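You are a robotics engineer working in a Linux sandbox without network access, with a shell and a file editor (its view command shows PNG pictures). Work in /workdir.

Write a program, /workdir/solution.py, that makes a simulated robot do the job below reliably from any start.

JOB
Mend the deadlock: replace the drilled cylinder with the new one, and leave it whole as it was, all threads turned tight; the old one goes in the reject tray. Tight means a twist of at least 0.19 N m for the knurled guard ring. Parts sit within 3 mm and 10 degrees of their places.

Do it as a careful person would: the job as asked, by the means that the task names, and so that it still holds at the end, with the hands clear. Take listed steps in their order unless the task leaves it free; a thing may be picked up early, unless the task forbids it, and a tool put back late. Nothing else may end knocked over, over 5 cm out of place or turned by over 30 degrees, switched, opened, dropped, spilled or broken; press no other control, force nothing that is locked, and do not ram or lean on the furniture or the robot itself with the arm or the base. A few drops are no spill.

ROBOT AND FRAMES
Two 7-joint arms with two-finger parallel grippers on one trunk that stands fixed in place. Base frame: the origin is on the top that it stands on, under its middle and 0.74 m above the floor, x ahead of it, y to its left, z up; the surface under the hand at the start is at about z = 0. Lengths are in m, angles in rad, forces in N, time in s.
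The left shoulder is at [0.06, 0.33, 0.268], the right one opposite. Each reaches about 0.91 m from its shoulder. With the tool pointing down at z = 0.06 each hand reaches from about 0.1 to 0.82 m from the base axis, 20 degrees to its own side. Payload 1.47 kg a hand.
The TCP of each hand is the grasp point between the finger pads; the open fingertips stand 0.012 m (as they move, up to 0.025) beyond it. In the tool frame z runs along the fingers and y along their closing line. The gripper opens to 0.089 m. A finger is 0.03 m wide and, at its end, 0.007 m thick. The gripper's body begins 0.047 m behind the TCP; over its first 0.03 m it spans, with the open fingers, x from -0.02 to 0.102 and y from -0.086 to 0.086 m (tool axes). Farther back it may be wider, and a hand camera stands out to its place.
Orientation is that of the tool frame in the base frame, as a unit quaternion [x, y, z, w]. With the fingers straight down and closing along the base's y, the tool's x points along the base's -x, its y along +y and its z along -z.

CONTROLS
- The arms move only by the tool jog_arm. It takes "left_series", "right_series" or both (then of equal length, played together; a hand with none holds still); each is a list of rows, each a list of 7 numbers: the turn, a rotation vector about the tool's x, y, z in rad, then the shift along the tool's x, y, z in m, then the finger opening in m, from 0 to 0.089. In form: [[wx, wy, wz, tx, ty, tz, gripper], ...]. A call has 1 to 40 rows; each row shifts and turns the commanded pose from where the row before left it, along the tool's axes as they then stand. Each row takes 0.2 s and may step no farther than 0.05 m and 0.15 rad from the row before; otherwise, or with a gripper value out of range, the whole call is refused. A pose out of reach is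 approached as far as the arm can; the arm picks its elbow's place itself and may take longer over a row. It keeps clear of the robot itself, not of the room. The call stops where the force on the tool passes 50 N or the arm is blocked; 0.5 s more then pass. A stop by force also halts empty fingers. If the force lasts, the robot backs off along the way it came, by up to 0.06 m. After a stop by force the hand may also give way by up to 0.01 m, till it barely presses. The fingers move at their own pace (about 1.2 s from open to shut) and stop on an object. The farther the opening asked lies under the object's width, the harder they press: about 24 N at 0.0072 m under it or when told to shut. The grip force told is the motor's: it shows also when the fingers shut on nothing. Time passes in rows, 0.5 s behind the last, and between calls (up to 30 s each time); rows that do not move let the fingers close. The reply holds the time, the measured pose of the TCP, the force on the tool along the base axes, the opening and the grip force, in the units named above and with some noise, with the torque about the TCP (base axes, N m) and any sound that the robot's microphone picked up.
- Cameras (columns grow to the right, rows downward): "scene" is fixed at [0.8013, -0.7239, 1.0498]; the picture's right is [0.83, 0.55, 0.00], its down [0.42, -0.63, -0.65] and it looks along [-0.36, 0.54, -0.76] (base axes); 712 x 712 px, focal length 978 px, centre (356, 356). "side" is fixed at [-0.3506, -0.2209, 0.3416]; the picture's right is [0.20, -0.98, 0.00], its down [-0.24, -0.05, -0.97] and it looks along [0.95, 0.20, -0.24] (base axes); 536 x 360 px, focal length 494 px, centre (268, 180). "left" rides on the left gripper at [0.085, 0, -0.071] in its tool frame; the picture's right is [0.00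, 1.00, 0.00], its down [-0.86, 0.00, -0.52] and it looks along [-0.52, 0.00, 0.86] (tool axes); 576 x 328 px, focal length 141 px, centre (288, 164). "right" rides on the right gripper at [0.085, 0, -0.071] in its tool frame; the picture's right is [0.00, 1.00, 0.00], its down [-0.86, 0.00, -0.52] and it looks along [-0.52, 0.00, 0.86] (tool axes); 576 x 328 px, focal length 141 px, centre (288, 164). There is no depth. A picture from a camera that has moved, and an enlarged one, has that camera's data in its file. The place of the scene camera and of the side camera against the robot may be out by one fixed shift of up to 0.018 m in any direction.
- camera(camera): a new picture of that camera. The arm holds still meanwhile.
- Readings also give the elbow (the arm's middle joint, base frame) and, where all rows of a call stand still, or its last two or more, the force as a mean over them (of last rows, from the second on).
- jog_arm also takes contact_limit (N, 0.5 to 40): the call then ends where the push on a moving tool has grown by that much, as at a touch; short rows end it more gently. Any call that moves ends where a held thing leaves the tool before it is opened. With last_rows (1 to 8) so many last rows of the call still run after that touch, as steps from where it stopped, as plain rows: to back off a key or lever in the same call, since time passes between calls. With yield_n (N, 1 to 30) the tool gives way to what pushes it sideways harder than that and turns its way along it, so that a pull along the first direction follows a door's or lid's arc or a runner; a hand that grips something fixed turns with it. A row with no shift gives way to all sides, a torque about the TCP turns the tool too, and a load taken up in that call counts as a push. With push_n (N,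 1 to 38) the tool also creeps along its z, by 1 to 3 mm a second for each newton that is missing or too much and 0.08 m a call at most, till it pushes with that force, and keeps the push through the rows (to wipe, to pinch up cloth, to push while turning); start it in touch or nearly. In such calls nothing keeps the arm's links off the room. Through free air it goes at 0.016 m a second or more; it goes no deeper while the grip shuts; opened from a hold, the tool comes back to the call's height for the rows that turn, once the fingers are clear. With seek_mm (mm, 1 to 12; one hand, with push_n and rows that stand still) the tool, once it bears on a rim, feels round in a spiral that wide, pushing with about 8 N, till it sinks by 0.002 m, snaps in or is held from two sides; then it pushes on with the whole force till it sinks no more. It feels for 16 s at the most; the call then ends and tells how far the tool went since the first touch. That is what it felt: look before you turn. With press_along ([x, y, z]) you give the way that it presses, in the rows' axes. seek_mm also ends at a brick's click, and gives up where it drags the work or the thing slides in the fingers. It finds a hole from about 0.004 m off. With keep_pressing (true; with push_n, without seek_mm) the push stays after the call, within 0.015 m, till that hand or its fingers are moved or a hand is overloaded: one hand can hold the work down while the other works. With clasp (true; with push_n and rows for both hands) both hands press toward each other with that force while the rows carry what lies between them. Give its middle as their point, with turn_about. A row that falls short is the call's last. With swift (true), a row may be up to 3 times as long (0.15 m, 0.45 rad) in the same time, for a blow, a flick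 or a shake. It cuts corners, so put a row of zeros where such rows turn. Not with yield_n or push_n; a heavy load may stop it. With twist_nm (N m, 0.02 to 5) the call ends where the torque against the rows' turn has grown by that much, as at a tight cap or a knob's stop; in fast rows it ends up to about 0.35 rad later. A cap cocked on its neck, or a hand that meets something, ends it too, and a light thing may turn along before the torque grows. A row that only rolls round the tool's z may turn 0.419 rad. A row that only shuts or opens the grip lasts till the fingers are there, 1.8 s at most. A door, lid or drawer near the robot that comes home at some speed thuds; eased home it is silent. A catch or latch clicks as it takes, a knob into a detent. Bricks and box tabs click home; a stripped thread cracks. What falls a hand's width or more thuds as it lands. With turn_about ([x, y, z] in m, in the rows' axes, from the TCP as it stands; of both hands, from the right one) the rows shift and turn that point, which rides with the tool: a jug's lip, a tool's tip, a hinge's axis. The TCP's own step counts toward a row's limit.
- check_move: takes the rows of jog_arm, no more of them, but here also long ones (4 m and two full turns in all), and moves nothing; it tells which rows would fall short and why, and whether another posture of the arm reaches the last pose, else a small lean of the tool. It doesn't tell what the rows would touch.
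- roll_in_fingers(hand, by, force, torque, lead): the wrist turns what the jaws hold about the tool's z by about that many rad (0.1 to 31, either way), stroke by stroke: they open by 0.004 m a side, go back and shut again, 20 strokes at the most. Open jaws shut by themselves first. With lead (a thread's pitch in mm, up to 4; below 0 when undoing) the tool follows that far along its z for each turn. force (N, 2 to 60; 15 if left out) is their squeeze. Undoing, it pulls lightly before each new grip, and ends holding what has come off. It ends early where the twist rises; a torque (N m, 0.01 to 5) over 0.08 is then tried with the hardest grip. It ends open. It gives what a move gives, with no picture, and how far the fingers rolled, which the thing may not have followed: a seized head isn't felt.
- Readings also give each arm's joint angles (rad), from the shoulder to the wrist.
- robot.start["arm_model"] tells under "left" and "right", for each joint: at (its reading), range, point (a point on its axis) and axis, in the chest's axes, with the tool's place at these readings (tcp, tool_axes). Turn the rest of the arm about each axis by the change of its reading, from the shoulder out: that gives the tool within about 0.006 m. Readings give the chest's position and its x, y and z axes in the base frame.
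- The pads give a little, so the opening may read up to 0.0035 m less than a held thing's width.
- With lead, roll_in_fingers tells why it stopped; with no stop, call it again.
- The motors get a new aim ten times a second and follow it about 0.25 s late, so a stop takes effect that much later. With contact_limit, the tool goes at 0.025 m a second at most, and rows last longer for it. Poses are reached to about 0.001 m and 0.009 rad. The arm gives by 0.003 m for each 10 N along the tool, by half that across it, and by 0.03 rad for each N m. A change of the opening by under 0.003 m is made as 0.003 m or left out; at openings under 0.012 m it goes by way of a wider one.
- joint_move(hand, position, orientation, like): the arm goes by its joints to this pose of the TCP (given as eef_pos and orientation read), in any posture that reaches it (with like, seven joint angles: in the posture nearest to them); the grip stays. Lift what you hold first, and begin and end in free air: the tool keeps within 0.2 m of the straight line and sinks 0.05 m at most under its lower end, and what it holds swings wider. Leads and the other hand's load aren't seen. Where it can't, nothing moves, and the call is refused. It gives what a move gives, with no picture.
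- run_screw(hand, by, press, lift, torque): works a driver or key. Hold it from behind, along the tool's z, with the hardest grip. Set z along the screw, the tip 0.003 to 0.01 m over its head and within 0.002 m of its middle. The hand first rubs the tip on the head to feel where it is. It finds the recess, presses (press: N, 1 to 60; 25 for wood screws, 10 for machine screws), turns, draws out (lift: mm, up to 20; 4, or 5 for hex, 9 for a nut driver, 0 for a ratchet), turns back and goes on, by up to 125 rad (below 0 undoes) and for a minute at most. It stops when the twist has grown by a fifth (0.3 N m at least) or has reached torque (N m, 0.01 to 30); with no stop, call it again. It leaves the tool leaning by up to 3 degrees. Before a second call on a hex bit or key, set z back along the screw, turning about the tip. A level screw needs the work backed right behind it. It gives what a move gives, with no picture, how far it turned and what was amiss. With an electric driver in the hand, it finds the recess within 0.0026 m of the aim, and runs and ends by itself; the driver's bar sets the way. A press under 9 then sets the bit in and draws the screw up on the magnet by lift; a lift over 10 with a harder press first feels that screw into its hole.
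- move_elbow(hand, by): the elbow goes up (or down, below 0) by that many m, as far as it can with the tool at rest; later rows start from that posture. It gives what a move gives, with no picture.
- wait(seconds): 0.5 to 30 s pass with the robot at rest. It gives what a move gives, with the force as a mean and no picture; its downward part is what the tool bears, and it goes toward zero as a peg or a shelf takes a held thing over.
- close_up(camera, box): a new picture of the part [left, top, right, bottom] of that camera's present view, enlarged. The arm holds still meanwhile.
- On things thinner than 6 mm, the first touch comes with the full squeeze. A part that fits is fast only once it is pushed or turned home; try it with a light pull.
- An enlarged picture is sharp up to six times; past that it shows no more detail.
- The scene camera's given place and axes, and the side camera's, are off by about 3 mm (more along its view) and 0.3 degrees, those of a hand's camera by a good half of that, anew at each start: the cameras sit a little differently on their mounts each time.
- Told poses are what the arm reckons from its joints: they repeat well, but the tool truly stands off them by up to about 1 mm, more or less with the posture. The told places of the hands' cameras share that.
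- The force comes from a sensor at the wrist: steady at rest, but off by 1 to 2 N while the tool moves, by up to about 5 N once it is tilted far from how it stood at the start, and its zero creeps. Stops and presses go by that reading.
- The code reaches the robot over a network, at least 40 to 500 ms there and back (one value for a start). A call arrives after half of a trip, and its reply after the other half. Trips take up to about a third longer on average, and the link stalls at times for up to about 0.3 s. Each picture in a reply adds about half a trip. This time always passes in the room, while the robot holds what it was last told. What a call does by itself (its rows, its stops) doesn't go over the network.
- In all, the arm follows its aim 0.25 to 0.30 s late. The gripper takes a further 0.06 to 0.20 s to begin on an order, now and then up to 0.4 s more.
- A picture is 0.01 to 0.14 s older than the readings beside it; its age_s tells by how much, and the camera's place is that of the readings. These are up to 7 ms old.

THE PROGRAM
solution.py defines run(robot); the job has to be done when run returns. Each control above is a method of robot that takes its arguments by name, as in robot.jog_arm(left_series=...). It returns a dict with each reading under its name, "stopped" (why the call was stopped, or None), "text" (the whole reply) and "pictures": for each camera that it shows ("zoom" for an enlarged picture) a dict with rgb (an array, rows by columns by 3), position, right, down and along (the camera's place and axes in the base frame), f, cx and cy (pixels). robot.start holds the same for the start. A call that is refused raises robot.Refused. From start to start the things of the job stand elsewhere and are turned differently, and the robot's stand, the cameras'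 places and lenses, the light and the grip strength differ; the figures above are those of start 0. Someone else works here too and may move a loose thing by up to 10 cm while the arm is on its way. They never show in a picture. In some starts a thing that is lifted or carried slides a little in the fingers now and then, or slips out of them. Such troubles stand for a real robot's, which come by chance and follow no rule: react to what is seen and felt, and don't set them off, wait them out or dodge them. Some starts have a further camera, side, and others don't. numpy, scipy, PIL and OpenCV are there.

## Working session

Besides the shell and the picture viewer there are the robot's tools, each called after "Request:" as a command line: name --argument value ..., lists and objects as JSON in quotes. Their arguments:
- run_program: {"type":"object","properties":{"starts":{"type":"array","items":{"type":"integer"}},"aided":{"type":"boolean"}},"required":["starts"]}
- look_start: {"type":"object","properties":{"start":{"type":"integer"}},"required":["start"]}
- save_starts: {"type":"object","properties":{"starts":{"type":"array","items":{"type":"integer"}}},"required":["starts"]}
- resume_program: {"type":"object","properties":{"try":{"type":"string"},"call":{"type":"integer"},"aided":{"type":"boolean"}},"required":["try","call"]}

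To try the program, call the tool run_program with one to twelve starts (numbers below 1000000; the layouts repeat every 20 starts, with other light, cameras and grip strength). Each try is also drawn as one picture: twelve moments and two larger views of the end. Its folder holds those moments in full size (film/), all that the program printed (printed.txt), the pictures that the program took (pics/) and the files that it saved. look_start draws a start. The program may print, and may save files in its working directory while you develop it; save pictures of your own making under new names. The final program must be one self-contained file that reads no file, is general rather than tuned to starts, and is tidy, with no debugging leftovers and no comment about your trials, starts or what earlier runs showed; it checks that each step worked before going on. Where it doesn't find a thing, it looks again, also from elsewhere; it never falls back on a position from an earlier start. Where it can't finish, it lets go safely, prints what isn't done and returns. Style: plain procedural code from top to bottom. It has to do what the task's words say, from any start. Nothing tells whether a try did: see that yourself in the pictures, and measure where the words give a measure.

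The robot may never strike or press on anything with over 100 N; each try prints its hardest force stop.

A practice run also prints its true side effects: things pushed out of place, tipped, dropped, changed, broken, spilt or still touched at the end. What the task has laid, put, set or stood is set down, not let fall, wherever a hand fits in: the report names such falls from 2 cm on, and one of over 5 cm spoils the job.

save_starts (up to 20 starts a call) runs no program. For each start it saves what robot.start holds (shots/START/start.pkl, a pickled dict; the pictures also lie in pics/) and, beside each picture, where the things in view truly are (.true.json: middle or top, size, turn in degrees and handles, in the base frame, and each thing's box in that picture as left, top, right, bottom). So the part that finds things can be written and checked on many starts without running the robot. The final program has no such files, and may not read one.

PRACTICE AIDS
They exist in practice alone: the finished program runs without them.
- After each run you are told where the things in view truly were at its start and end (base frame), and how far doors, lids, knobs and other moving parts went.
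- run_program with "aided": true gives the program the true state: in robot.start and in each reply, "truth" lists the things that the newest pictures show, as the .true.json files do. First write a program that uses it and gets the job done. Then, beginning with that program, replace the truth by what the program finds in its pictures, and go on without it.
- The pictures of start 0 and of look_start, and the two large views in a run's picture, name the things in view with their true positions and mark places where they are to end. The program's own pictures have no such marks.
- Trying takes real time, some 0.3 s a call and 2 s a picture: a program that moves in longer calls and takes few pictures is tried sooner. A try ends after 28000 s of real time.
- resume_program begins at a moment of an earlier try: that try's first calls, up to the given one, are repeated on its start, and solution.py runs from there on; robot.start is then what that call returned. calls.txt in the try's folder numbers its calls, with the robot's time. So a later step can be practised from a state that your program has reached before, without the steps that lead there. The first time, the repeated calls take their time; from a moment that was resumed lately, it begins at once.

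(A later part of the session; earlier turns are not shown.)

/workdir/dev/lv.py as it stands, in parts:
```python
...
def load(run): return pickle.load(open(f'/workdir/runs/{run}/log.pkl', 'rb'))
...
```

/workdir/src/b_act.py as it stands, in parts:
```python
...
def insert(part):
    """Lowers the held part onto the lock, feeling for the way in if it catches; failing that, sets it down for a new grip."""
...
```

```bash
cd /workdir && grep -c FAIL runs/013_*/printed.txt; grep -h -A3 FAIL runs/013_*/printed.txt | cut -c1-260; grep "low\|start\|up" runs/013_start17/printed.txt | sed 's/model//; s/post.*//' | cut -c1-170
```

```text
runs/013_start11/printed.txt:0
runs/013_start14/printed.txt:0
runs/013_start17/printed.txt:0
  0.0 start r 0.57 z 0.30 w 2.33 l 0.00  span 0.57 bend 1.41 last 2.33 q [0.75, 0.335, 0.075, 1.401, -0.024, 1.405, -2.318] 
  5.9 up r 0.40 z 0.31 w 0.00 l 0.00  span 0.43 bend 1.33 last 0.00 q [0.096, -0.305, -0.471, 2.084, -0.14, 1.332, 0.126] 
 13.3   low r 0.40 z 0.05 w 2.39 l 0.95  span 0.52 bend 1.61 last 2.81 q [-0.278, 0.848, -0.656, 1.66, 0.724, 1.81, -3.06] 
 20.1   low r 0.53 z 0.05 w 1.97 l 0.30  span 0.49 bend 0.94 last 2.28 q [0.031, 0.639, -0.607, 1.801, 0.707, 1.086, -2.525] 
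 28.5   low r 0.48 z 0.05 w 0.01 l -0.60  span 0.56 bend 1.52 last 0.01 q [0.15, 0.997, -0.881, 1.422, 0.574, 1.66, -0.389] 
 35.3   low r 0.55 z 0.05 w -1.01 l 0.30  span 0.44 bend 0.56 last -1.49 q [0.719, 0.969, -1.173, 2.005, 0.937, 0.744, 0.524] 
 40.9   low r 0.49 z 0.05 w -1.58 l 0.00  span 0.42 bend 0.64 last -1.58 q [0.674, 0.869, -1.234, 2.07, 1.011, 1.014, 0.909] 
 51.0   low r 0.45 z 0.05 w 2.23 l -0.30  span 0.34 bend 0.41 last 1.61 q [0.522, 0.284, -0.88, 2.482, -0.127, 0.328, -1.984] 
 61.8   low r 0.26 z 0.05 w -2.03 l -0.30  span 0.17 bend 0.46 last -1.34 q [-0.12, -0.457, -0.705, 3.067, -0.002, 0.377, 1.766] 
 72.4   low r 0.43 z 0.05 w 1.62 l -0.60  span 0.38 bend 0.87 last 0.75 q [0.689, 0.442, -0.88, 2.327, -0.4, 0.696, -1.038] 
 78.2   low r 0.39 z 0.05 w 1.18 l 0.00  span 0.32 bend 0.52 last 1.18 q [0.572, 0.192, -1.012, 2.512, 0.304, 0.552, -1.398] 
 83.4   low r 0.56 z 0.05 w 1.22 l 0.95  span 0.48 bend 1.05 last 2.40 q [1.438, -1.079, -2.08, 1.974, 0.134, 0.564, -1.791] 
 92.6   low r 0.49 z 0.05 w -1.04 l 0.30  span 0.39 bend 0.51 last -1.59 q [2.272, -0.361, -2.642, 2.225, -0.824, 0.609, 1.765] 
 99.4   low r 0.27 z 0.05 w 0.12 l -0.30  span 0.27 bend 0.83 last 0.07 q [2.112, 0.098, -2.436, 2.688, 0.051, 0.831, -0.145] 
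105.4   low r 0.40 z 0.05 w -0.60 l 0.00  span 0.33 bend 0.53 last -0.60 q [1.948, -0.168, -2.334, 2.494, -0.237, 0.548, 0.775] 
111.6   low r 0.31 z 0.05 w 0.99 l 0.00  span 0.24 bend 0.48 last 0.99 q [2.103, 0.173, -2.51, 2.801, 0.213, 0.492, -1.14] 
119.5   low r 0.25 z 0.05 w -1.08 l -0.60  span 0.28 bend 1.00 last -0.39 q [1.655, 0.01, -2.368, 2.67, 0.489, 1.0, 0.391] 
129.3   low r 0.25 z 0.05 w 1.95 l 0.30  span 0.22 bend 0.71 last 2.44 q [2.086, 0.269, -2.625, 2.866, 0.59, 0.759, -2.588] 
136.8   low r 0.41 z 0.05 w 0.48 l -0.30  span 0.41 bend 0.93 last 0.32 q [0.501, 0.536, -1.004, 2.18, 0.382, 0.981, -0.717] 
143.0   low r 0.57 z 0.05 w 1.30 l -0.30  span 0.52 bend 0.97 last 0.99 q [2.107, -0.85, -2.311, 1.607, -0.93, 1.241, -0.675] 
150.0   low r 0.42 z 0.05 w 0.01 l -0.30  span 0.42 bend 0.97 last 0.01 q [1.833, -0.579, -2.143, 2.112, -0.532, 1.093, 0.389] 
157.6   low r 0.42 z 0.05 w 1.52 l -0.60  span 0.38 bend 0.92 last 0.70 q [1.962, -0.524, -2.135, 2.241, -1.094, 1.23, -0.485] 
167.2   low r 0.52 z 0.05 w -1.31 l -0.30  span 0.47 bend 0.88 last -0.95 q [1.819, -0.641, -2.393, 1.927, -0.187, 0.843, 1.328] 
176.1   low r 0.24 z 0.05 w 0.90 l -0.60  span 0.28 bend 1.03 last 0.32 q [1.698, -0.028, -1.84, 2.649, -0.419, 1.044, -0.295] 
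184.1   low r 0.60 z 0.05 w 1.28 l -0.60  span 0.58 bend 1.31 last 0.85 q [2.482, -0.979, -2.539, 1.265, -0.983, 1.522, -0.668] 
190.7   low r 0.39 z 0.05 w 0.77 l 0.30  span 0.28 bend 0.31 last 1.44 q [1.587, -0.075, -2.112, 2.663, 0.579, 0.272, -1.347] 
199.9   low r 0.41 z 0.05 w -1.67 l 0.95  span 0.42 bend 1.26 last -2.66 q [1.072, 1.421, -1.311, 2.166, 0.578, 1.079, 1.595] 
207.2   low r 0.40 z 0.05 w -0.92 l 0.50  span 0.30 bend 0.45 last -2.07 q [1.241, 0.805, -1.299, 2.621, 0.984, 0.332, 0.522] 
```

```bash
cd /workdir && for s in 32 37; do f=runs/012_start$s; n=$(grep -n "DROP" $f/printed.txt | tail -1 | cut -d: -f1); sed -n "$n,$((n+24))p" $f/printed.txt | cut -c1-200; echo; done; grep -h "fit study" runs/011_*/printed.txt runs/012_*/printed.txt | awk '{print}' | cut -c8-150 | awk '!seen[$3 $4 $5 $6 $7]++' | sort -k3,5 | head -120
```

```text
 137.3 DROP collar case u 0.033 v -0.064 lean -0.40
 142.0  jog l 1  [193.5 219.9 103.9] F [0.3, -0.1, 0.2] Tz -0.01 w 0.0555 0.0 q7 0.997 
 143.1 BRING collar lock
 143.1    plan_grip [186.8 212.4  72.6] wrist 2.32 lean 0.20
 145.9   fit glance collar s=0.16 [205.3 188.9  30.9] dir 0.0 tilt 0.0 ERR [-92.7 525.9  10.9] yaw -72.0 tilt 90 n=489 0.2s
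 145.9 LOOK_AROUND [186.8 216.7  51.5] 0.14
 157.3   fit spot_part collar s=0.43 [199.4 187.5  54.1] dir 0.0 tilt 118.6 ERR [-98.6 524.5  34.1] yaw -72.0 tilt 90 n=33773 7.1s
 157.3 LOOK_AROUND [199.4 187.5  54.1] 0.04
 173.7   fit study collar s=0.39 [201.  186.6  53.6] dir 0.0 tilt 125.4 ERR [-97.  523.6  33.6] yaw -72.0 tilt 90 n=982 2.2s
 173.7 PICK collar lock
 173.7    plan_grip [202.8 186.6  71.5] wrist -2.35 lean 0.10
 185.6  jog l 9 {'contact_limit': 6} [202.1 187.2  71.4] F [0.1, -0.3, 0.4] Tz 0.0 w 0.0536 0.0 q7 -1.628 
 187.1  jog l 1  [202.  187.1  71.4] F [0.0, -0.2, 0.1] Tz -0.01 w 0.0244 0.0 q7 -1.625 
the fingers did not find the collar; trying again
 188.3  jog l 1  [202.  187.1  71.3] F [0.0, -0.6, 0.3] Tz -0.01 w 0.0404 0.0 q7 -1.625 
 189.6 LOOK_AROUND [201.  186.6  53.6] 0.04
 199.3   fit study collar s=0.37 [201.5 180.8  54.1] dir 180.0 tilt 54.6 ERR [-96.5 517.8  34.1] yaw -72.0 tilt 90 n=982 2.7s
 199.3 PICK collar lock
 199.3    plan_grip [203.2 180.8  71.5] wrist -2.34 lean 0.10
 211.9  jog l 9 {'contact_limit': 6} [202.9 181.7  71.3] F [0.3, 0.2, 0.3] Tz 0.0 w 0.054 0.2 q7 -1.581 
 213.4  jog l 1  [202.8 181.7  71.3] F [0.1, 0.1, 0.1] Tz 0.01 w 0.0248 0.0 q7 -1.58 
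the fingers did not find the collar; trying again
 214.6  jog l 1  [202.8 181.7  71.3] F [0.3, -0.1, 0.0] Tz 0.01 w 0.0408 0.0 q7 -1.58 
 215.9 LOOK_AROUND [201.5 180.8  54.1] 0.04
 225.7   fit study collar s=0.39 [200.7 180.2  53.8] dir 180.0 tilt 57.7 ERR [-97.3 517.2  33.8] yaw -72.0 tilt 90 n=982 1.9s

 368.9 DROP collar boss u -0.006 v -0.003 lean 0.78
 376.7  jog l 1  [256.1 164.4 154.9] F [0.4, -0.1, -0.7] Tz -0.05 w 0.0559 0.0 q7 -1.204 
 376.7 BRING collar lock
 376.7    plan_grip [246.6 154.5  79.1] wrist -1.10 lean 0.00
 378.9   fit glance collar s=0.28 [250.4 146.4  60.6] dir 0.0 tilt 0.0 ERR [ 22.4 142.4  41.6] yaw -126.0 tilt 90 n=503 0.2s
 378.9 LOOK_AROUND [246.6 154.5  51.5] 0.14
 391.4   fit spot_part collar s=0.45 [198.6  90.8  52.7] dir -0.4 tilt 120.4 ERR [-29.4  86.8  33.7] yaw -126.0 tilt 90 n=34691 5.2s
 391.4 LOOK_AROUND [198.6  90.8  52.7] 0.04
 406.3   fit study collar s=0.55 [197.   88.6  56. ] dir 0.4 tilt 111.2 ERR [-31.   84.6  37. ] yaw -126.0 tilt 90 n=982 1.9s
 406.3 PICK collar lock
 406.3    plan_grip [193.7  88.6  72.6] wrist -2.07 lean -0.20
 412.1  jog l 9 {'contact_limit': 6} [193.5  88.3  73. ] F [0.3, 0.0, 0.6] Tz -0.01 w 0.0541 0.1 q7 -1.15 
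 413.6  jog l 1  [193.5  88.4  73. ] F [0.3, 0.2, 0.4] Tz -0.01 w 0.0247 0.0 q7 -1.15 
the fingers did not find the collar; trying again
 414.9  jog l 1  [193.5  88.4  73. ] F [0.2, 0.2, 0.4] Tz -0.01 w 0.0408 0.0 q7 -1.15 
 416.1 LOOK_AROUND [197.   88.6  56. ] 0.04
 425.7   fit study collar s=0.51 [197.   88.6  56.2] dir 179.7 tilt 70.2 ERR [-31.   84.6  37.2] yaw -126.0 tilt 90 n=982 2.2s
 425.7 PICK collar lock
 425.7    plan_grip [193.7  88.7  72.6] wrist -2.08 lean -0.20
 437.4  jog l 9 {'contact_limit': 6} [193.6  88.9  72. ] F [0.3, -0.2, 0.2] Tz 0.0 w 0.0541 0.0 q7 -1.187 
 438.9  jog l 1  [193.8  88.8  73.1] F [0.2, -0.1, 0.2] Tz -0.01 w 0.0247 0.1 q7 -1.189 
the fingers did not find the collar; trying again
 440.2  jog l 1  [193.8  88.8  73.1] F [0.5, -0.4, 0.2] Tz 0.0 w 0.0408 0.0 q7 -1.189 
 441.5 LOOK_AROUND [197.   88.6  56.2] 0.04
 451.4   fit study collar s=0.52 [197.   88.6  55.9] dir -179.6 tilt 69.5 ERR [-31.   84.6  36.9] yaw -126.0 tilt 90 n=982 2.8s

  fit study collar s=0.28 [199.2  47.3  26.6] dir 89.3 tilt 90.0 ERR [43.2  1.3 18.6] yaw 51.0 tilt 180 n=982 2.6s
  fit study collar s=0.36 [199.8 180.4  52.6] dir 180.0 tilt 57.7 ERR [-98.2 517.4  32.6] yaw -72.0 tilt 90 n=982 2.7s
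  fit study collar s=0.37 [200.1 180.2  54.2] dir 180.0 tilt 58.1 ERR [-97.9 517.2  34.2] yaw -72.0 tilt 90 n=982 2.6s
  fit study collar s=0.37 [200.4 180.3  53.7] dir 180.0 tilt 58.1 ERR [-97.6 517.3  33.7] yaw -72.0 tilt 90 n=982 2.4s
  fit study collar s=0.37 [201.5 180.8  54.1] dir 180.0 tilt 54.6 ERR [-96.5 517.8  34.1] yaw -72.0 tilt 90 n=982 2.7s
  fit study collar s=0.38 [200.1 180.3  53.9] dir 180.0 tilt 58.1 ERR [-97.9 517.3  33.9] yaw -72.0 tilt 90 n=982 2.1s
  fit study collar s=0.38 [200.4 180.1  53.7] dir 180.0 tilt 57.4 ERR [-97.6 517.1  33.7] yaw -72.0 tilt 90 n=982 1.9s
  fit study collar s=0.38 [200.4 180.2  53.7] dir 180.0 tilt 58.1 ERR [-97.6 517.2  33.7] yaw -72.0 tilt 90 n=982 2.6s
  fit study collar s=0.38 [200.5 180.2  54.1] dir 180.0 tilt 58.1 ERR [-97.5 517.2  34.1] yaw -72.0 tilt 90 n=982 2.6s
  fit study collar s=0.38 [200.5 180.4  54.2] dir 180.0 tilt 58.1 ERR [-97.5 517.4  34.2] yaw -72.0 tilt 90 n=982 2.5s
  fit study collar s=0.38 [200.7 180.2  54.2] dir 180.0 tilt 57.7 ERR [-97.3 517.2  34.2] yaw -72.0 tilt 90 n=982 1.9s
  fit study collar s=0.39 [200.7 180.2  53.8] dir 180.0 tilt 57.7 ERR [-97.3 517.2  33.8] yaw -72.0 tilt 90 n=982 1.9s
  fit study collar s=0.39 [201.  186.6  53.6] dir 0.0 tilt 125.4 ERR [-97.  523.6  33.6] yaw -72.0 tilt 90 n=982 2.2s
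  fit study collar s=0.45 [197.   88.3  55.8] dir -179.6 tilt 69.5 ERR [-31.   84.3  36.8] yaw -126.0 tilt 90 n=982 2.2s
  fit study collar s=0.47 [196.8  89.   55.2] dir 179.7 tilt 69.5 ERR [-31.2  85.   36.2] yaw -126.0 tilt 90 n=982 3.2s
  fit study collar s=0.48 [197.   88.3  55.6] dir -179.6 tilt 69.5 ERR [-31.   84.3  36.6] yaw -126.0 tilt 90 n=982 2.8s
  fit study collar s=0.50 [197.   88.6  55.6] dir -179.6 tilt 69.5 ERR [-31.   84.6  36.6] yaw -126.0 tilt 90 n=982 2.5s
  fit study collar s=0.51 [196.8  88.3  55.4] dir -179.6 tilt 69.5 ERR [-31.2  84.3  36.4] yaw -126.0 tilt 90 n=982 2.4s
  fit study collar s=0.51 [196.8  89.   54.9] dir -179.6 tilt 69.5 ERR [-31.2  85.   35.9] yaw -126.0 tilt 90 n=982 2.7s
  fit study collar s=0.51 [197.   88.6  56.2] dir 179.7 tilt 70.2 ERR [-31.   84.6  37.2] yaw -126.0 tilt 90 n=982 2.2s
  fit study collar s=0.51 [197.3  92.2  56.1] dir -179.6 tilt 69.5 ERR [-30.7  88.2  37.1] yaw -126.0 tilt 90 n=982 4.0s
  fit study collar s=0.52 [197.   88.4  56.1] dir -179.6 tilt 69.5 ERR [-31.   84.4  37.1] yaw -126.0 tilt 90 n=982 3.5s
  fit study collar s=0.52 [197.   88.6  55.9] dir -179.6 tilt 69.5 ERR [-31.   84.6  36.9] yaw -126.0 tilt 90 n=982 2.8s
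  fit study collar s=0.52 [198.1  91.9  58.9] dir -179.6 tilt 69.5 ERR [-29.9  87.9  39.9] yaw -126.0 tilt 90 n=982 3.4s
  fit study collar s=0.55 [197.   88.6  56. ] dir 0.4 tilt 111.2 ERR [-31.   84.6  37. ] yaw -126.0 tilt 90 n=982 1.9s
  fit study collar s=0.74 [88.8 55.1  8.6] dir 151.8 tilt 1.1 ERR [-25.2   5.1 -96.4] yaw -151.0 tilt 132 n=982 2.4s
  fit study guard ring s=0.37 [271.5 -25.4  29.3] dir -93.8 tilt 89.4 ERR [ 0.5 -0.4  1.3] yaw 176.0 tilt 90 n=1963 2.7s
  fit study guard ring s=0.45 [ 455.5 -383.4   29.7] dir 26.6 tilt 90.0 ERR [-0.5  0.6  1.7] yaw 117.0 tilt 90 n=1963 2.2s
  fit study guard ring s=0.47 [155.5  -8.2  15.2] dir 180.0 tilt 179.6 ERR [ 0.5 -0.2  0.2] yaw -126.0 tilt 180 n=1963 2.1s
  fit study guard ring s=0.52 [ 196.1 -422.8   15.5] dir 90.0 tilt 179.6 ERR [-0.9  0.2  0.5] yaw 166.0 tilt 180 n=1963 1.9s
  fit study guard ring s=0.59 [ 574.9 -209.2   15.4] dir 31.7 tilt 0.4 ERR [-0.1 -1.2  0.4] yaw -165.0 tilt 0 n=1963 2.2s
  fit study guard ring s=0.73 [ 399.8 -307.1   63.3] dir -32.7 tilt 9.8 ERR [ 0.8 -0.1  0.3] yaw -136.0 tilt 10 n=1963 1.3s
  fit study guard ring s=0.77 [252.3 151.5  69.8] dir 38.9 tilt 11.5 ERR [ 0.3 -0.5 -0.2] yaw -79.0 tilt 11 n=1977 1.7s
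  fit study new cylinder s=0.08 [130.1  43.1  11.6] dir -179.7 tilt 88.8 ERR [  67.1 -113.9   -2.4] yaw -148.0 tilt 90 n=982 2.2s
  fit study new cylinder s=0.19 [ 333.5 -284.6   41.2] dir 134.1 tilt 72.4 ERR [-95.5  54.4  27.2] yaw 62.0 tilt 90 n=982 1.3s
  fit study new cylinder s=0.21 [42.2 46.6  7.5] dir 115.8 tilt 88.3 ERR [  2.3  -4.9 -12.5] yaw 177.0 tilt 0 n=982 1.8s
  fit study new cylinder s=0.29 [ 328.2 -372.2    4.8] dir 45.1 tilt 85.0 ERR [ 80.2 -36.2  -9.2] yaw 163.0 tilt 90 n=982 1.8s
  fit study new cylinder s=0.40 [ 123.5 -271.5   14.4] dir -12.7 tilt 90.0 ERR [0.5 2.5 0.4] yaw 78.0 tilt 90 n=982 1.4s
  fit study new cylinder s=0.40 [ 123.6 -271.4   14.8] dir 169.0 tilt 93.4 ERR [0.6 2.6 0.8] yaw 78.0 tilt 90 n=982 1.2s
  fit study new cylinder s=0.40 [ 125.  -269.    17.2] dir -8.2 tilt 85.6 ERR [2.  5.  3.2] yaw 78.0 tilt 90 n=982 1.5s
  fit study new cylinder s=0.40 [ 125.3 -269.2   17.4] dir -14.6 tilt 91.7 ERR [2.3 4.8 3.4] yaw 78.0 tilt 90 n=982 1.5s
  fit study new cylinder s=0.41 [ 124.3 -269.5   16.9] dir 171.5 tilt 94.8 ERR [1.3 4.5 2.9] yaw 78.0 tilt 90 n=982 2.1s
  fit study new cylinder s=0.42 [ 123.8 -271.    15. ] dir 167.2 tilt 89.3 ERR [0.8 3.  1. ] yaw 78.0 tilt 90 n=982 2.2s
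  fit study new cylinder s=0.42 [ 124.7 -269.2   17.3] dir -8.2 tilt 85.6 ERR [1.7 4.8 3.3] yaw 78.0 tilt 90 n=982 1.0s
  fit study new cylinder s=0.42 [ 125.5 -269.3   17.2] dir -13.4 tilt 90.2 ERR [2.5 4.7 3.2] yaw 78.0 tilt 90 n=982 1.5s
  fit study new cylinder s=0.42 [ 328.3 -380.3   17.5] dir -12.9 tilt 91.8 ERR [ 1.3 -0.3  1.5] yaw -105.0 tilt 90 n=982 1.8s
  fit study new cylinder s=0.43 [ 123.3 -271.6   14.6] dir 168.1 tilt 90.6 ERR [0.3 2.4 0.6] yaw 78.0 tilt 90 n=982 1.2s
  fit study new cylinder s=0.44 [ 123.3 -271.5   14.4] dir -12.1 tilt 90.5 ERR [0.3 2.5 0.4] yaw 78.0 tilt 90 n=982 1.4s
  fit study new cylinder s=0.44 [ 123.5 -271.3   15. ] dir 167.5 tilt 89.7 ERR [0.5 2.7 1. ] yaw 78.0 tilt 90 n=982 2.6s
  fit study new cylinder s=0.44 [ 327.8 -380.2   17. ] dir -15.1 tilt 88.7 ERR [ 0.8 -0.2  1. ] yaw -105.0 tilt 90 n=982 1.1s
  fit study new cylinder s=0.44 [ 327.9 -380.4   17.4] dir -14.4 tilt 89.1 ERR [ 0.9 -0.4  1.4] yaw -105.0 tilt 90 n=982 1.2s
  fit study new cylinder s=0.46 [ 327.8 -380.1   17.2] dir 165.4 tilt 91.1 ERR [ 0.8 -0.1  1.2] yaw -105.0 tilt 90 n=982 1.0s
  fit study new cylinder s=0.46 [ 327.9 -380.2   17.1] dir -15.1 tilt 89.3 ERR [ 0.9 -0.2  1.1] yaw -105.0 tilt 90 n=982 1.0s
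  fit study new cylinder s=0.46 [ 328. -380.   17.] dir -14.7 tilt 88.6 ERR [ 1. -0.  1.] yaw -105.0 tilt 90 n=982 1.2s
  fit study new cylinder s=0.46 [ 328.4 -380.3   17.4] dir 166.4 tilt 86.9 ERR [ 1.4 -0.3  1.4] yaw -105.0 tilt 90 n=982 1.0s
  fit study new cylinder s=0.47 [ 328.1 -380.1   17.2] dir 165.1 tilt 91.4 ERR [ 1.1 -0.1  1.2] yaw -105.0 tilt 90 n=982 1.4s
  fit study new cylinder s=0.48 [ 210.1 -289.2   15.8] dir -3.7 tilt 86.4 ERR [ 0.1 -0.2  1.8] yaw -94.0 tilt 90 n=982 2.1s
  fit study new cylinder s=0.48 [ 327.9 -380.2   17.1] dir 165.2 tilt 91.2 ERR [ 0.9 -0.2  1.1] yaw -105.0 tilt 90 n=982 1.6s
  fit study new cylinder s=0.48 [ 361.5 -311.4   17.8] dir 111.5 tilt 88.2 ERR [-1.5 -0.4  3.8] yaw 21.0 tilt 90 n=982 1.2s
  fit study new cylinder s=0.49 [ 254.7 -238.7   17.9] dir 137.1 tilt 86.0 ERR [0.7 1.3 3.9] yaw 48.0 tilt 90 n=982 1.3s
  fit study new cylinder s=0.51 [ 64.5 156.8  14.6] dir 121.8 tilt 89.3 ERR [ 1.5 -0.2  0.6] yaw -148.0 tilt 90 n=982 1.1s
  fit study new cylinder s=0.52 [ 408.  -336.4   17.6] dir 46.1 tilt 91.8 ERR [-0.  -0.4  1.6] yaw -44.0 tilt 90 n=982 2.3s
  fit study new cylinder s=0.52 [118.   74.4  17.6] dir -7.6 tilt 87.0 ERR [0.  0.4 1.6] yaw 82.0 tilt 90 n=982 1.4s
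  fit study new cylinder s=0.52 [142.4 235.6  17.1] dir 85.8 tilt 88.1 ERR [ 2.4 -0.4  3.1] yaw 177.0 tilt 90 n=982 1.4s
  fit study new cylinder s=0.52 [254.9  25.8  17.9] dir 96.1 tilt 87.7 ERR [1.9 0.8 3.9] yaw -173.0 tilt 90 n=982 1.2s
  fit study new cylinder s=0.53 [ 224.  -392.8   17.6] dir 115.2 tilt 89.3 ERR [3.  0.2 3.6] yaw 27.0 tilt 90 n=982 1.5s
  fit study new cylinder s=0.53 [ 250.5 -336.2   15.5] dir 73.1 tilt 89.1 ERR [ 2.5 -0.2  1.5] yaw 163.0 tilt 90 n=982 1.8s
  fit study new cylinder s=0.53 [ 407.4 -335.8   17.6] dir 132.5 tilt 91.8 ERR [-0.6  0.2  3.6] yaw -137.0 tilt 90 n=982 1.8s
  fit study new cylinder s=0.54 [ 221.7 -436.3   17. ] dir 55.1 tilt 91.3 ERR [-0.3  0.7  3. ] yaw -35.0 tilt 90 n=982 1.1s
  fit study new cylinder s=0.54 [318.7 -97.5  17.7] dir 161.5 tilt 91.5 ERR [-0.3 -0.5  3.7] yaw 72.0 tilt 90 n=982 1.2s
  fit study new cylinder s=0.55 [251.8  -0.8  17.5] dir 74.7 tilt 91.8 ERR [1.8 0.2 3.5] yaw 164.0 tilt 90 n=982 1.1s
  fit study new cylinder s=0.55 [399.6 148.7  17.4] dir 62.7 tilt 92.8 ERR [-1.4 -0.3  3.4] yaw -26.0 tilt 90 n=982 1.0s
  fit study new cylinder s=0.56 [ 430.  -337.4   17.4] dir 151.7 tilt 88.0 ERR [1.  1.6 3.4] yaw 62.0 tilt 90 n=982 1.5s
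  fit study new cylinder s=0.57 [ 456.9 -438.6   17.6] dir 30.7 tilt 88.2 ERR [-0.1  1.4  3.6] yaw 121.0 tilt 90 n=982 1.5s
  fit study new cylinder s=0.60 [ 360.9 -331.6   20.7] dir 45.2 tilt 0.1 ERR [0.4 0.  0.7] yaw -19.0 tilt 0 n=982 1.2s
  fit study new cylinder s=0.63 [40.5 51.5 20.2] dir 0.0 tilt 0.0 ERR [0.5 0.  0.2] yaw 177.0 tilt 0 n=982 1.5s
  fit study new cylinder s=0.69 [ 346.5 -335.4   59.3] dir 103.7 tilt 90.0 ERR [1.5 0.6 1.3] yaw -167.0 tilt 90 n=982 1.8s
  fit study new cylinder s=0.70 [ 103.8 -178.8   20. ] dir -68.5 tilt 1.9 ERR [-1.2  0.2  0. ] yaw -54.0 tilt 180 n=982 1.9s
  fit study new cylinder s=0.70 [ 253.1 -377.    19.8] dir -168.4 tilt 1.4 ERR [ 1.1  2.  -0.2] yaw 152.0 tilt 180 n=982 1.4s
  fit study new cylinder s=0.76 [ 511.  -383.7   20.8] dir 0.0 tilt 0.0 ERR [0.8 0.8 0.8] yaw -8.0 tilt 0 n=982 1.7s
```

```bash
cd /workdir && cat > /tmp/t3.py <<'E'
import sys; sys.path.insert(0,'/workdir/dev')
import lv, numpy as np
for run in sys.argv[1:]:
    L=lv.load(run); last={}
    for e in L:
        for n in ('reject tray','leaflet'):
            t=e['truth'].get(n)
            if t:
                c=(tuple(t['centre']),t['yaw'])
                if n in last and last[n][0]!=c: print(run,n,'moved between',last[n][1],e['t'],last[n][0],c)
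                last[n]=(c,e['t'])
E
python /tmp/t3.py 012_start21 012_start26 012_start22
```

```text
012_start21 reject tray moved between 55.7 63.5 ((0.138, -0.074, 0.015), -45.0) ((0.135, -0.07, 0.015), -46.0)
012_start21 reject tray moved between 414.6 426.8 ((0.135, -0.07, 0.015), -46.0) ((0.12, -0.054, 0.015), -56.0)
012_start21 reject tray moved between 426.8 440.4 ((0.12, -0.054, 0.015), -56.0) ((0.119, -0.054, 0.015), -56.0)
012_start26 reject tray moved between 58.8 71.5 ((0.209, -0.145, 0.015), -45.0) ((0.177, -0.12, 0.015), -38.0)
012_start22 reject tray moved between 131.2 139.8 ((0.138, -0.074, 0.015), -45.0) ((0.137, -0.074, 0.015), -45.0)
```

```bash
cd /workdir && show(){ awk -v a=$2 -v b=$3 '{t=$1+0} (t>=a&&t<=b)||(on&&t==0){on=1;print;next} {on=0}' runs/$1/printed.txt | cut -c1-220; echo; }; show 012_start21 55 64; show 012_start21 405 428; show 012_start26 58 72;  show 012_start22 131 140; grep -n "plan_\|DROP" runs/012_start22/printed.txt | head -30
```

```text
  55.7   fit check_hold new cylinder s=0.61 [ 283.5 -212.4  109.2] dir 164.1 tilt 0.2 ERR [0.4 0.5 0.2] yaw -45.0 tilt 0 n=132 0.1s
  55.7   fit check_hold new cylinder s=0.62 [ 283.6 -212.4  109.1] dir 160.7 tilt 0.5 ERR [0.6 0.5 0.1] yaw -45.0 tilt 0 n=1188 0.1s
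  55.7   fit keyway_turn keyway s=0.80 [ 283.5 -212.2  129.2] dir -43.1 tilt 90.0 ERR [ 0.5  0.7 20.2] yaw -45.0 tilt 0 n=79 0.0s
  55.7    check_hold news 1.3 hold [ 0.9 -0.  28.9] tilt 0.1
  55.7 READY new cylinder after 20 s ([0.282, -0.214, 0.109], -45.0, 0)
  55.7 DROP new cylinder gap u -0.091 v -0.044 lean 0.50
  60.1  jog r 1  [ 200.4 -185.6  122.5] F [-0.1, 0.0, 0.2] Tz 0.01 w 0.0448 0.0 q7 -2.094 
  61.2  jog r 1  [ 199.9 -185.7  135.2] F [-0.1, 0.1, 0.1] Tz 0.01 w 0.0448 0.2 q7 -2.07 
  61.2 BRING new cylinder lock
  61.2    plan_grip [ 181.9 -171.7   48.7] wrist 1.46 lean -0.30 BLOCKED
  63.5   fit glance new cylinder s=0.60 [ 169.1 -155.7   20.8] dir 0.0 tilt 0.0 ERR [0.2 0.5 0.8] yaw -144.0 tilt 0 n=489 0.2s
  63.5    colour new cylinder 0.24 True
  63.5   fit keyway_turn keyway s=0.74 [ 169.5 -156.    40. ] dir -143.9 tilt 90.0 ERR [ 0.7  0.2 20. ] yaw -144.0 tilt 0 n=79 0.0s
  63.5 PICK new cylinder lock
  63.5    plan_grip [ 177.  -160.5   48.7] wrist 1.64 lean 0.30

 407.0  jog r 14 {'contact_limit': 6} [ 406.3 -335.7   50.1] F [0.2, -0.3, 0.2] Tz 0.0 w 0.0436 0.1 q7 0.918 
 408.7  jog r 1  [ 406.2 -335.5   50.1] F [0.2, -0.1, 0.3] Tz 0.02 w 0.0292 24.6 q7 0.918 
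 414.6   fit check_hold new cylinder s=0.70 [ 283.  -210.6  109.1] dir 162.1 tilt 0.1 ERR [-0.1  0.4  0.1] yaw -45.0 tilt 0 n=132 0.1s
 414.6   fit check_hold new cylinder s=0.70 [ 283.  -210.5  109.2] dir 122.9 tilt 0.1 ERR [-0.1  0.5  0.2] yaw -45.0 tilt 0 n=1188 0.1s
 414.6   fit keyway_turn keyway s=0.84 [ 283.  -210.7  129.1] dir -44.4 tilt 90.0 ERR [-0.   0.2 20.1] yaw -45.0 tilt 0 n=79 0.1s
 414.6    check_hold news 0.9 hold [ 0.9  0.  30.2] tilt 0.1
 414.6 READY new cylinder after 115 s ([0.282, -0.212, 0.109], -45.0, 0)
 414.6 DROP new cylinder gap u -0.117 v -0.037 lean -0.55
 420.8  jog r 1  [ 189.2 -153.   124.8] F [0.6, 0.3, 0.3] Tz 0.02 w 0.0444 0.0 q7 0.611 
 422.0  jog r 1  [ 188.9 -153.2  135. ] F [0.3, -0.1, -0.2] Tz 0.0 w 0.0444 0.2 q7 0.63 
 422.0 BRING new cylinder lock
 422.0    plan_grip [ 179.1 -158.4   49.4] wrist 1.63 lean 0.20
 426.8   fit glance new cylinder s=0.15 [ 205.1 -170.2    6.3] dir 0.0 tilt 0.0 ERR [100.1   8.8 -13.7] yaw -54.0 tilt 180 n=489 0.1s
 426.8 LOOK_AROUND [ 174.1 -155.3   20. ] 0.14

  58.8   fit check_hold new cylinder s=0.70 [ 354.5 -281.8  110.1] dir -169.4 tilt 0.3 ERR [0.4 0.2 0.1] yaw -47.0 tilt 0 n=132 0.2s
  58.8   fit check_hold new cylinder s=0.73 [ 354.5 -282.   110. ] dir 101.5 tilt 0.5 ERR [0.4 0.  0. ] yaw -47.0 tilt 0 n=1188 0.2s
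  58.8   fit keyway_turn keyway s=0.87 [ 354.3 -281.7  130.1] dir -45.2 tilt 90.0 ERR [ 0.2  0.3 20.1] yaw -47.0 tilt 0 n=79 0.1s
  58.8    check_hold news 1.5 hold [ 1.2  0.7 28.6] tilt 0.0
  58.8 READY new cylinder after 14 s ([0.353, -0.283, 0.11], -47.0, 0)
  58.8 DROP new cylinder boss u 0.010 v -0.011 lean -0.50
  65.8  jog r 1  [ 356.  -309.4  153.4] F [0.9, -0.8, 1.0] Tz 0.09 w 0.0451 0.1 q7 0.623 
  65.8 BRING new cylinder lock
  65.8    plan_grip [ 355.3 -321.3   86.9] wrist 1.58 lean 0.70
  71.5   fit glance new cylinder s=0.73 [ 354.  -279.9   37.6] dir 0.0 tilt 0.0 ERR [  35.  -182.9   23.6] yaw 72.0 tilt 90 n=503 0.2s
  71.5    colour new cylinder -0.03 True
  71.5   fit keyway_turn keyway s=0.46 [ 353.4 -281.2   57.6] dir -42.7 tilt 90.0 ERR [  34.4 -184.2   43.6] yaw 72.0 tilt 90 n=79 0.0s
  71.5 PICK new cylinder lock
  71.5    plan_grip [ 354.  -279.9   80.2] wrist 1.60 lean 0.00 BLOCKED

 131.2   fit check_hold guard ring s=0.59 [ 284.4 -213.   101. ] dir 165.6 tilt 0.3 ERR [ 0.4 -1.   0. ] yaw -140.0 tilt 0 n=132 0.2s
 131.2   fit check_hold guard ring s=0.62 [ 284.5 -212.9  101.2] dir -153.7 tilt 0.5 ERR [ 0.5 -0.9  0.2] yaw -140.0 tilt 0 n=1188 0.1s
 131.2    check_hold news 0.5 hold [ 0.3  0.5 10.1] tilt -0.1
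 131.2 READY guard ring after 1 s ([0.284, -0.212, 0.101], -140.0, 0)
 131.2 DROP guard ring tray u -0.176 v -0.028 lean -0.30
 135.4  jog r 1  [ 141.2 -104.4   78.4] F [0.6, 0.6, -0.5] Tz -0.01 w 0.0724 0.0 q7 1.075 
 136.6 BRING guard ring lock
 136.6    plan_grip [ 139.4 -106.7   29.2] wrist -2.00 lean 0.00 BLOCKED
 139.8   fit glance guard ring s=0.74 [137.4 -99.8  19.5] dir 0.0 tilt 0.0 ERR [ 0.4 -0.8  0.5] yaw -153.0 tilt 0 n=489 0.1s
 139.8 PICK guard ring lock
 139.8    plan_grip [143.1 -86.1  32.8] wrist -0.09 lean -0.60

19:  41.1    plan_grip [ 283.4 -212.2   77.1] wrist 2.10 lean 0.00
39:  98.4    plan_release [ 458.4 -337.2   25.2] wrist 2.20 lean -0.00
45: 107.4    plan_grip [ 459.3 -336.4   25.2] wrist 2.20 lean 0.00
49: 108.8    plan_grip [ 458.8 -336.6   25.2] wrist 2.20 lean 0.00
53: 109.9    plan_grip [ 459.1 -336.3   25.2] wrist 2.20 lean 0.00
61: 121.5 DROP guard ring top u -0.036 v -0.049 lean 0.54
68: 127.8 DROP guard ring case u 0.026 v -0.087 lean 0.89
75: 131.2 DROP guard ring tray u -0.176 v -0.028 lean -0.30
78: 136.6    plan_grip [ 139.4 -106.7   29.2] wrist -2.00 lean 0.00 BLOCKED
81: 139.8    plan_grip [143.1 -86.1  32.8] wrist -0.09 lean -0.60
85: 150.6    plan_release [ 471.1 -340.    28.2] wrist -0.19 lean -0.60
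88: 153.1    plan_release [ 471.1 -340.    28.2] wrist -0.19 lean -0.60
91: 153.9    plan_release [ 471.1 -340.    28.2] wrist -0.19 lean -0.60
94: 154.8    plan_release [ 471.1 -340.    28.2] wrist -0.19 lean -0.60
97: 155.8    plan_release [ 471.1 -340.    28.2] wrist -0.19 lean -0.60
100: 156.7    plan_release [ 471.1 -340.    28.2] wrist -0.19 lean -0.60
103: 157.6    plan_release [ 471.1 -340.    28.2] wrist -0.19 lean -0.60
106: 158.5    plan_release [ 471.1 -340.    28.2] wrist -0.19 lean -0.60
109: 159.3    plan_release [ 471.1 -340.    28.2] wrist -0.19 lean -0.60
112: 160.3    plan_release [ 471.1 -340.    28.2] wrist -0.19 lean -0.60
115: 161.2    plan_release [ 471.1 -340.    28.2] wrist -0.19 lean -0.60
118: 162.0    plan_release [ 471.1 -340.    28.2] wrist -0.19 lean -0.60
122: 162.9    plan_release [ 471.1 -340.    28.2] wrist -0.19 lean -0.60
125: 163.8    plan_release [ 471.1 -340.    28.2] wrist -0.19 lean -0.60
128: 164.7    plan_release [ 471.1 -340.    28.2] wrist -0.19 lean -0.60
```

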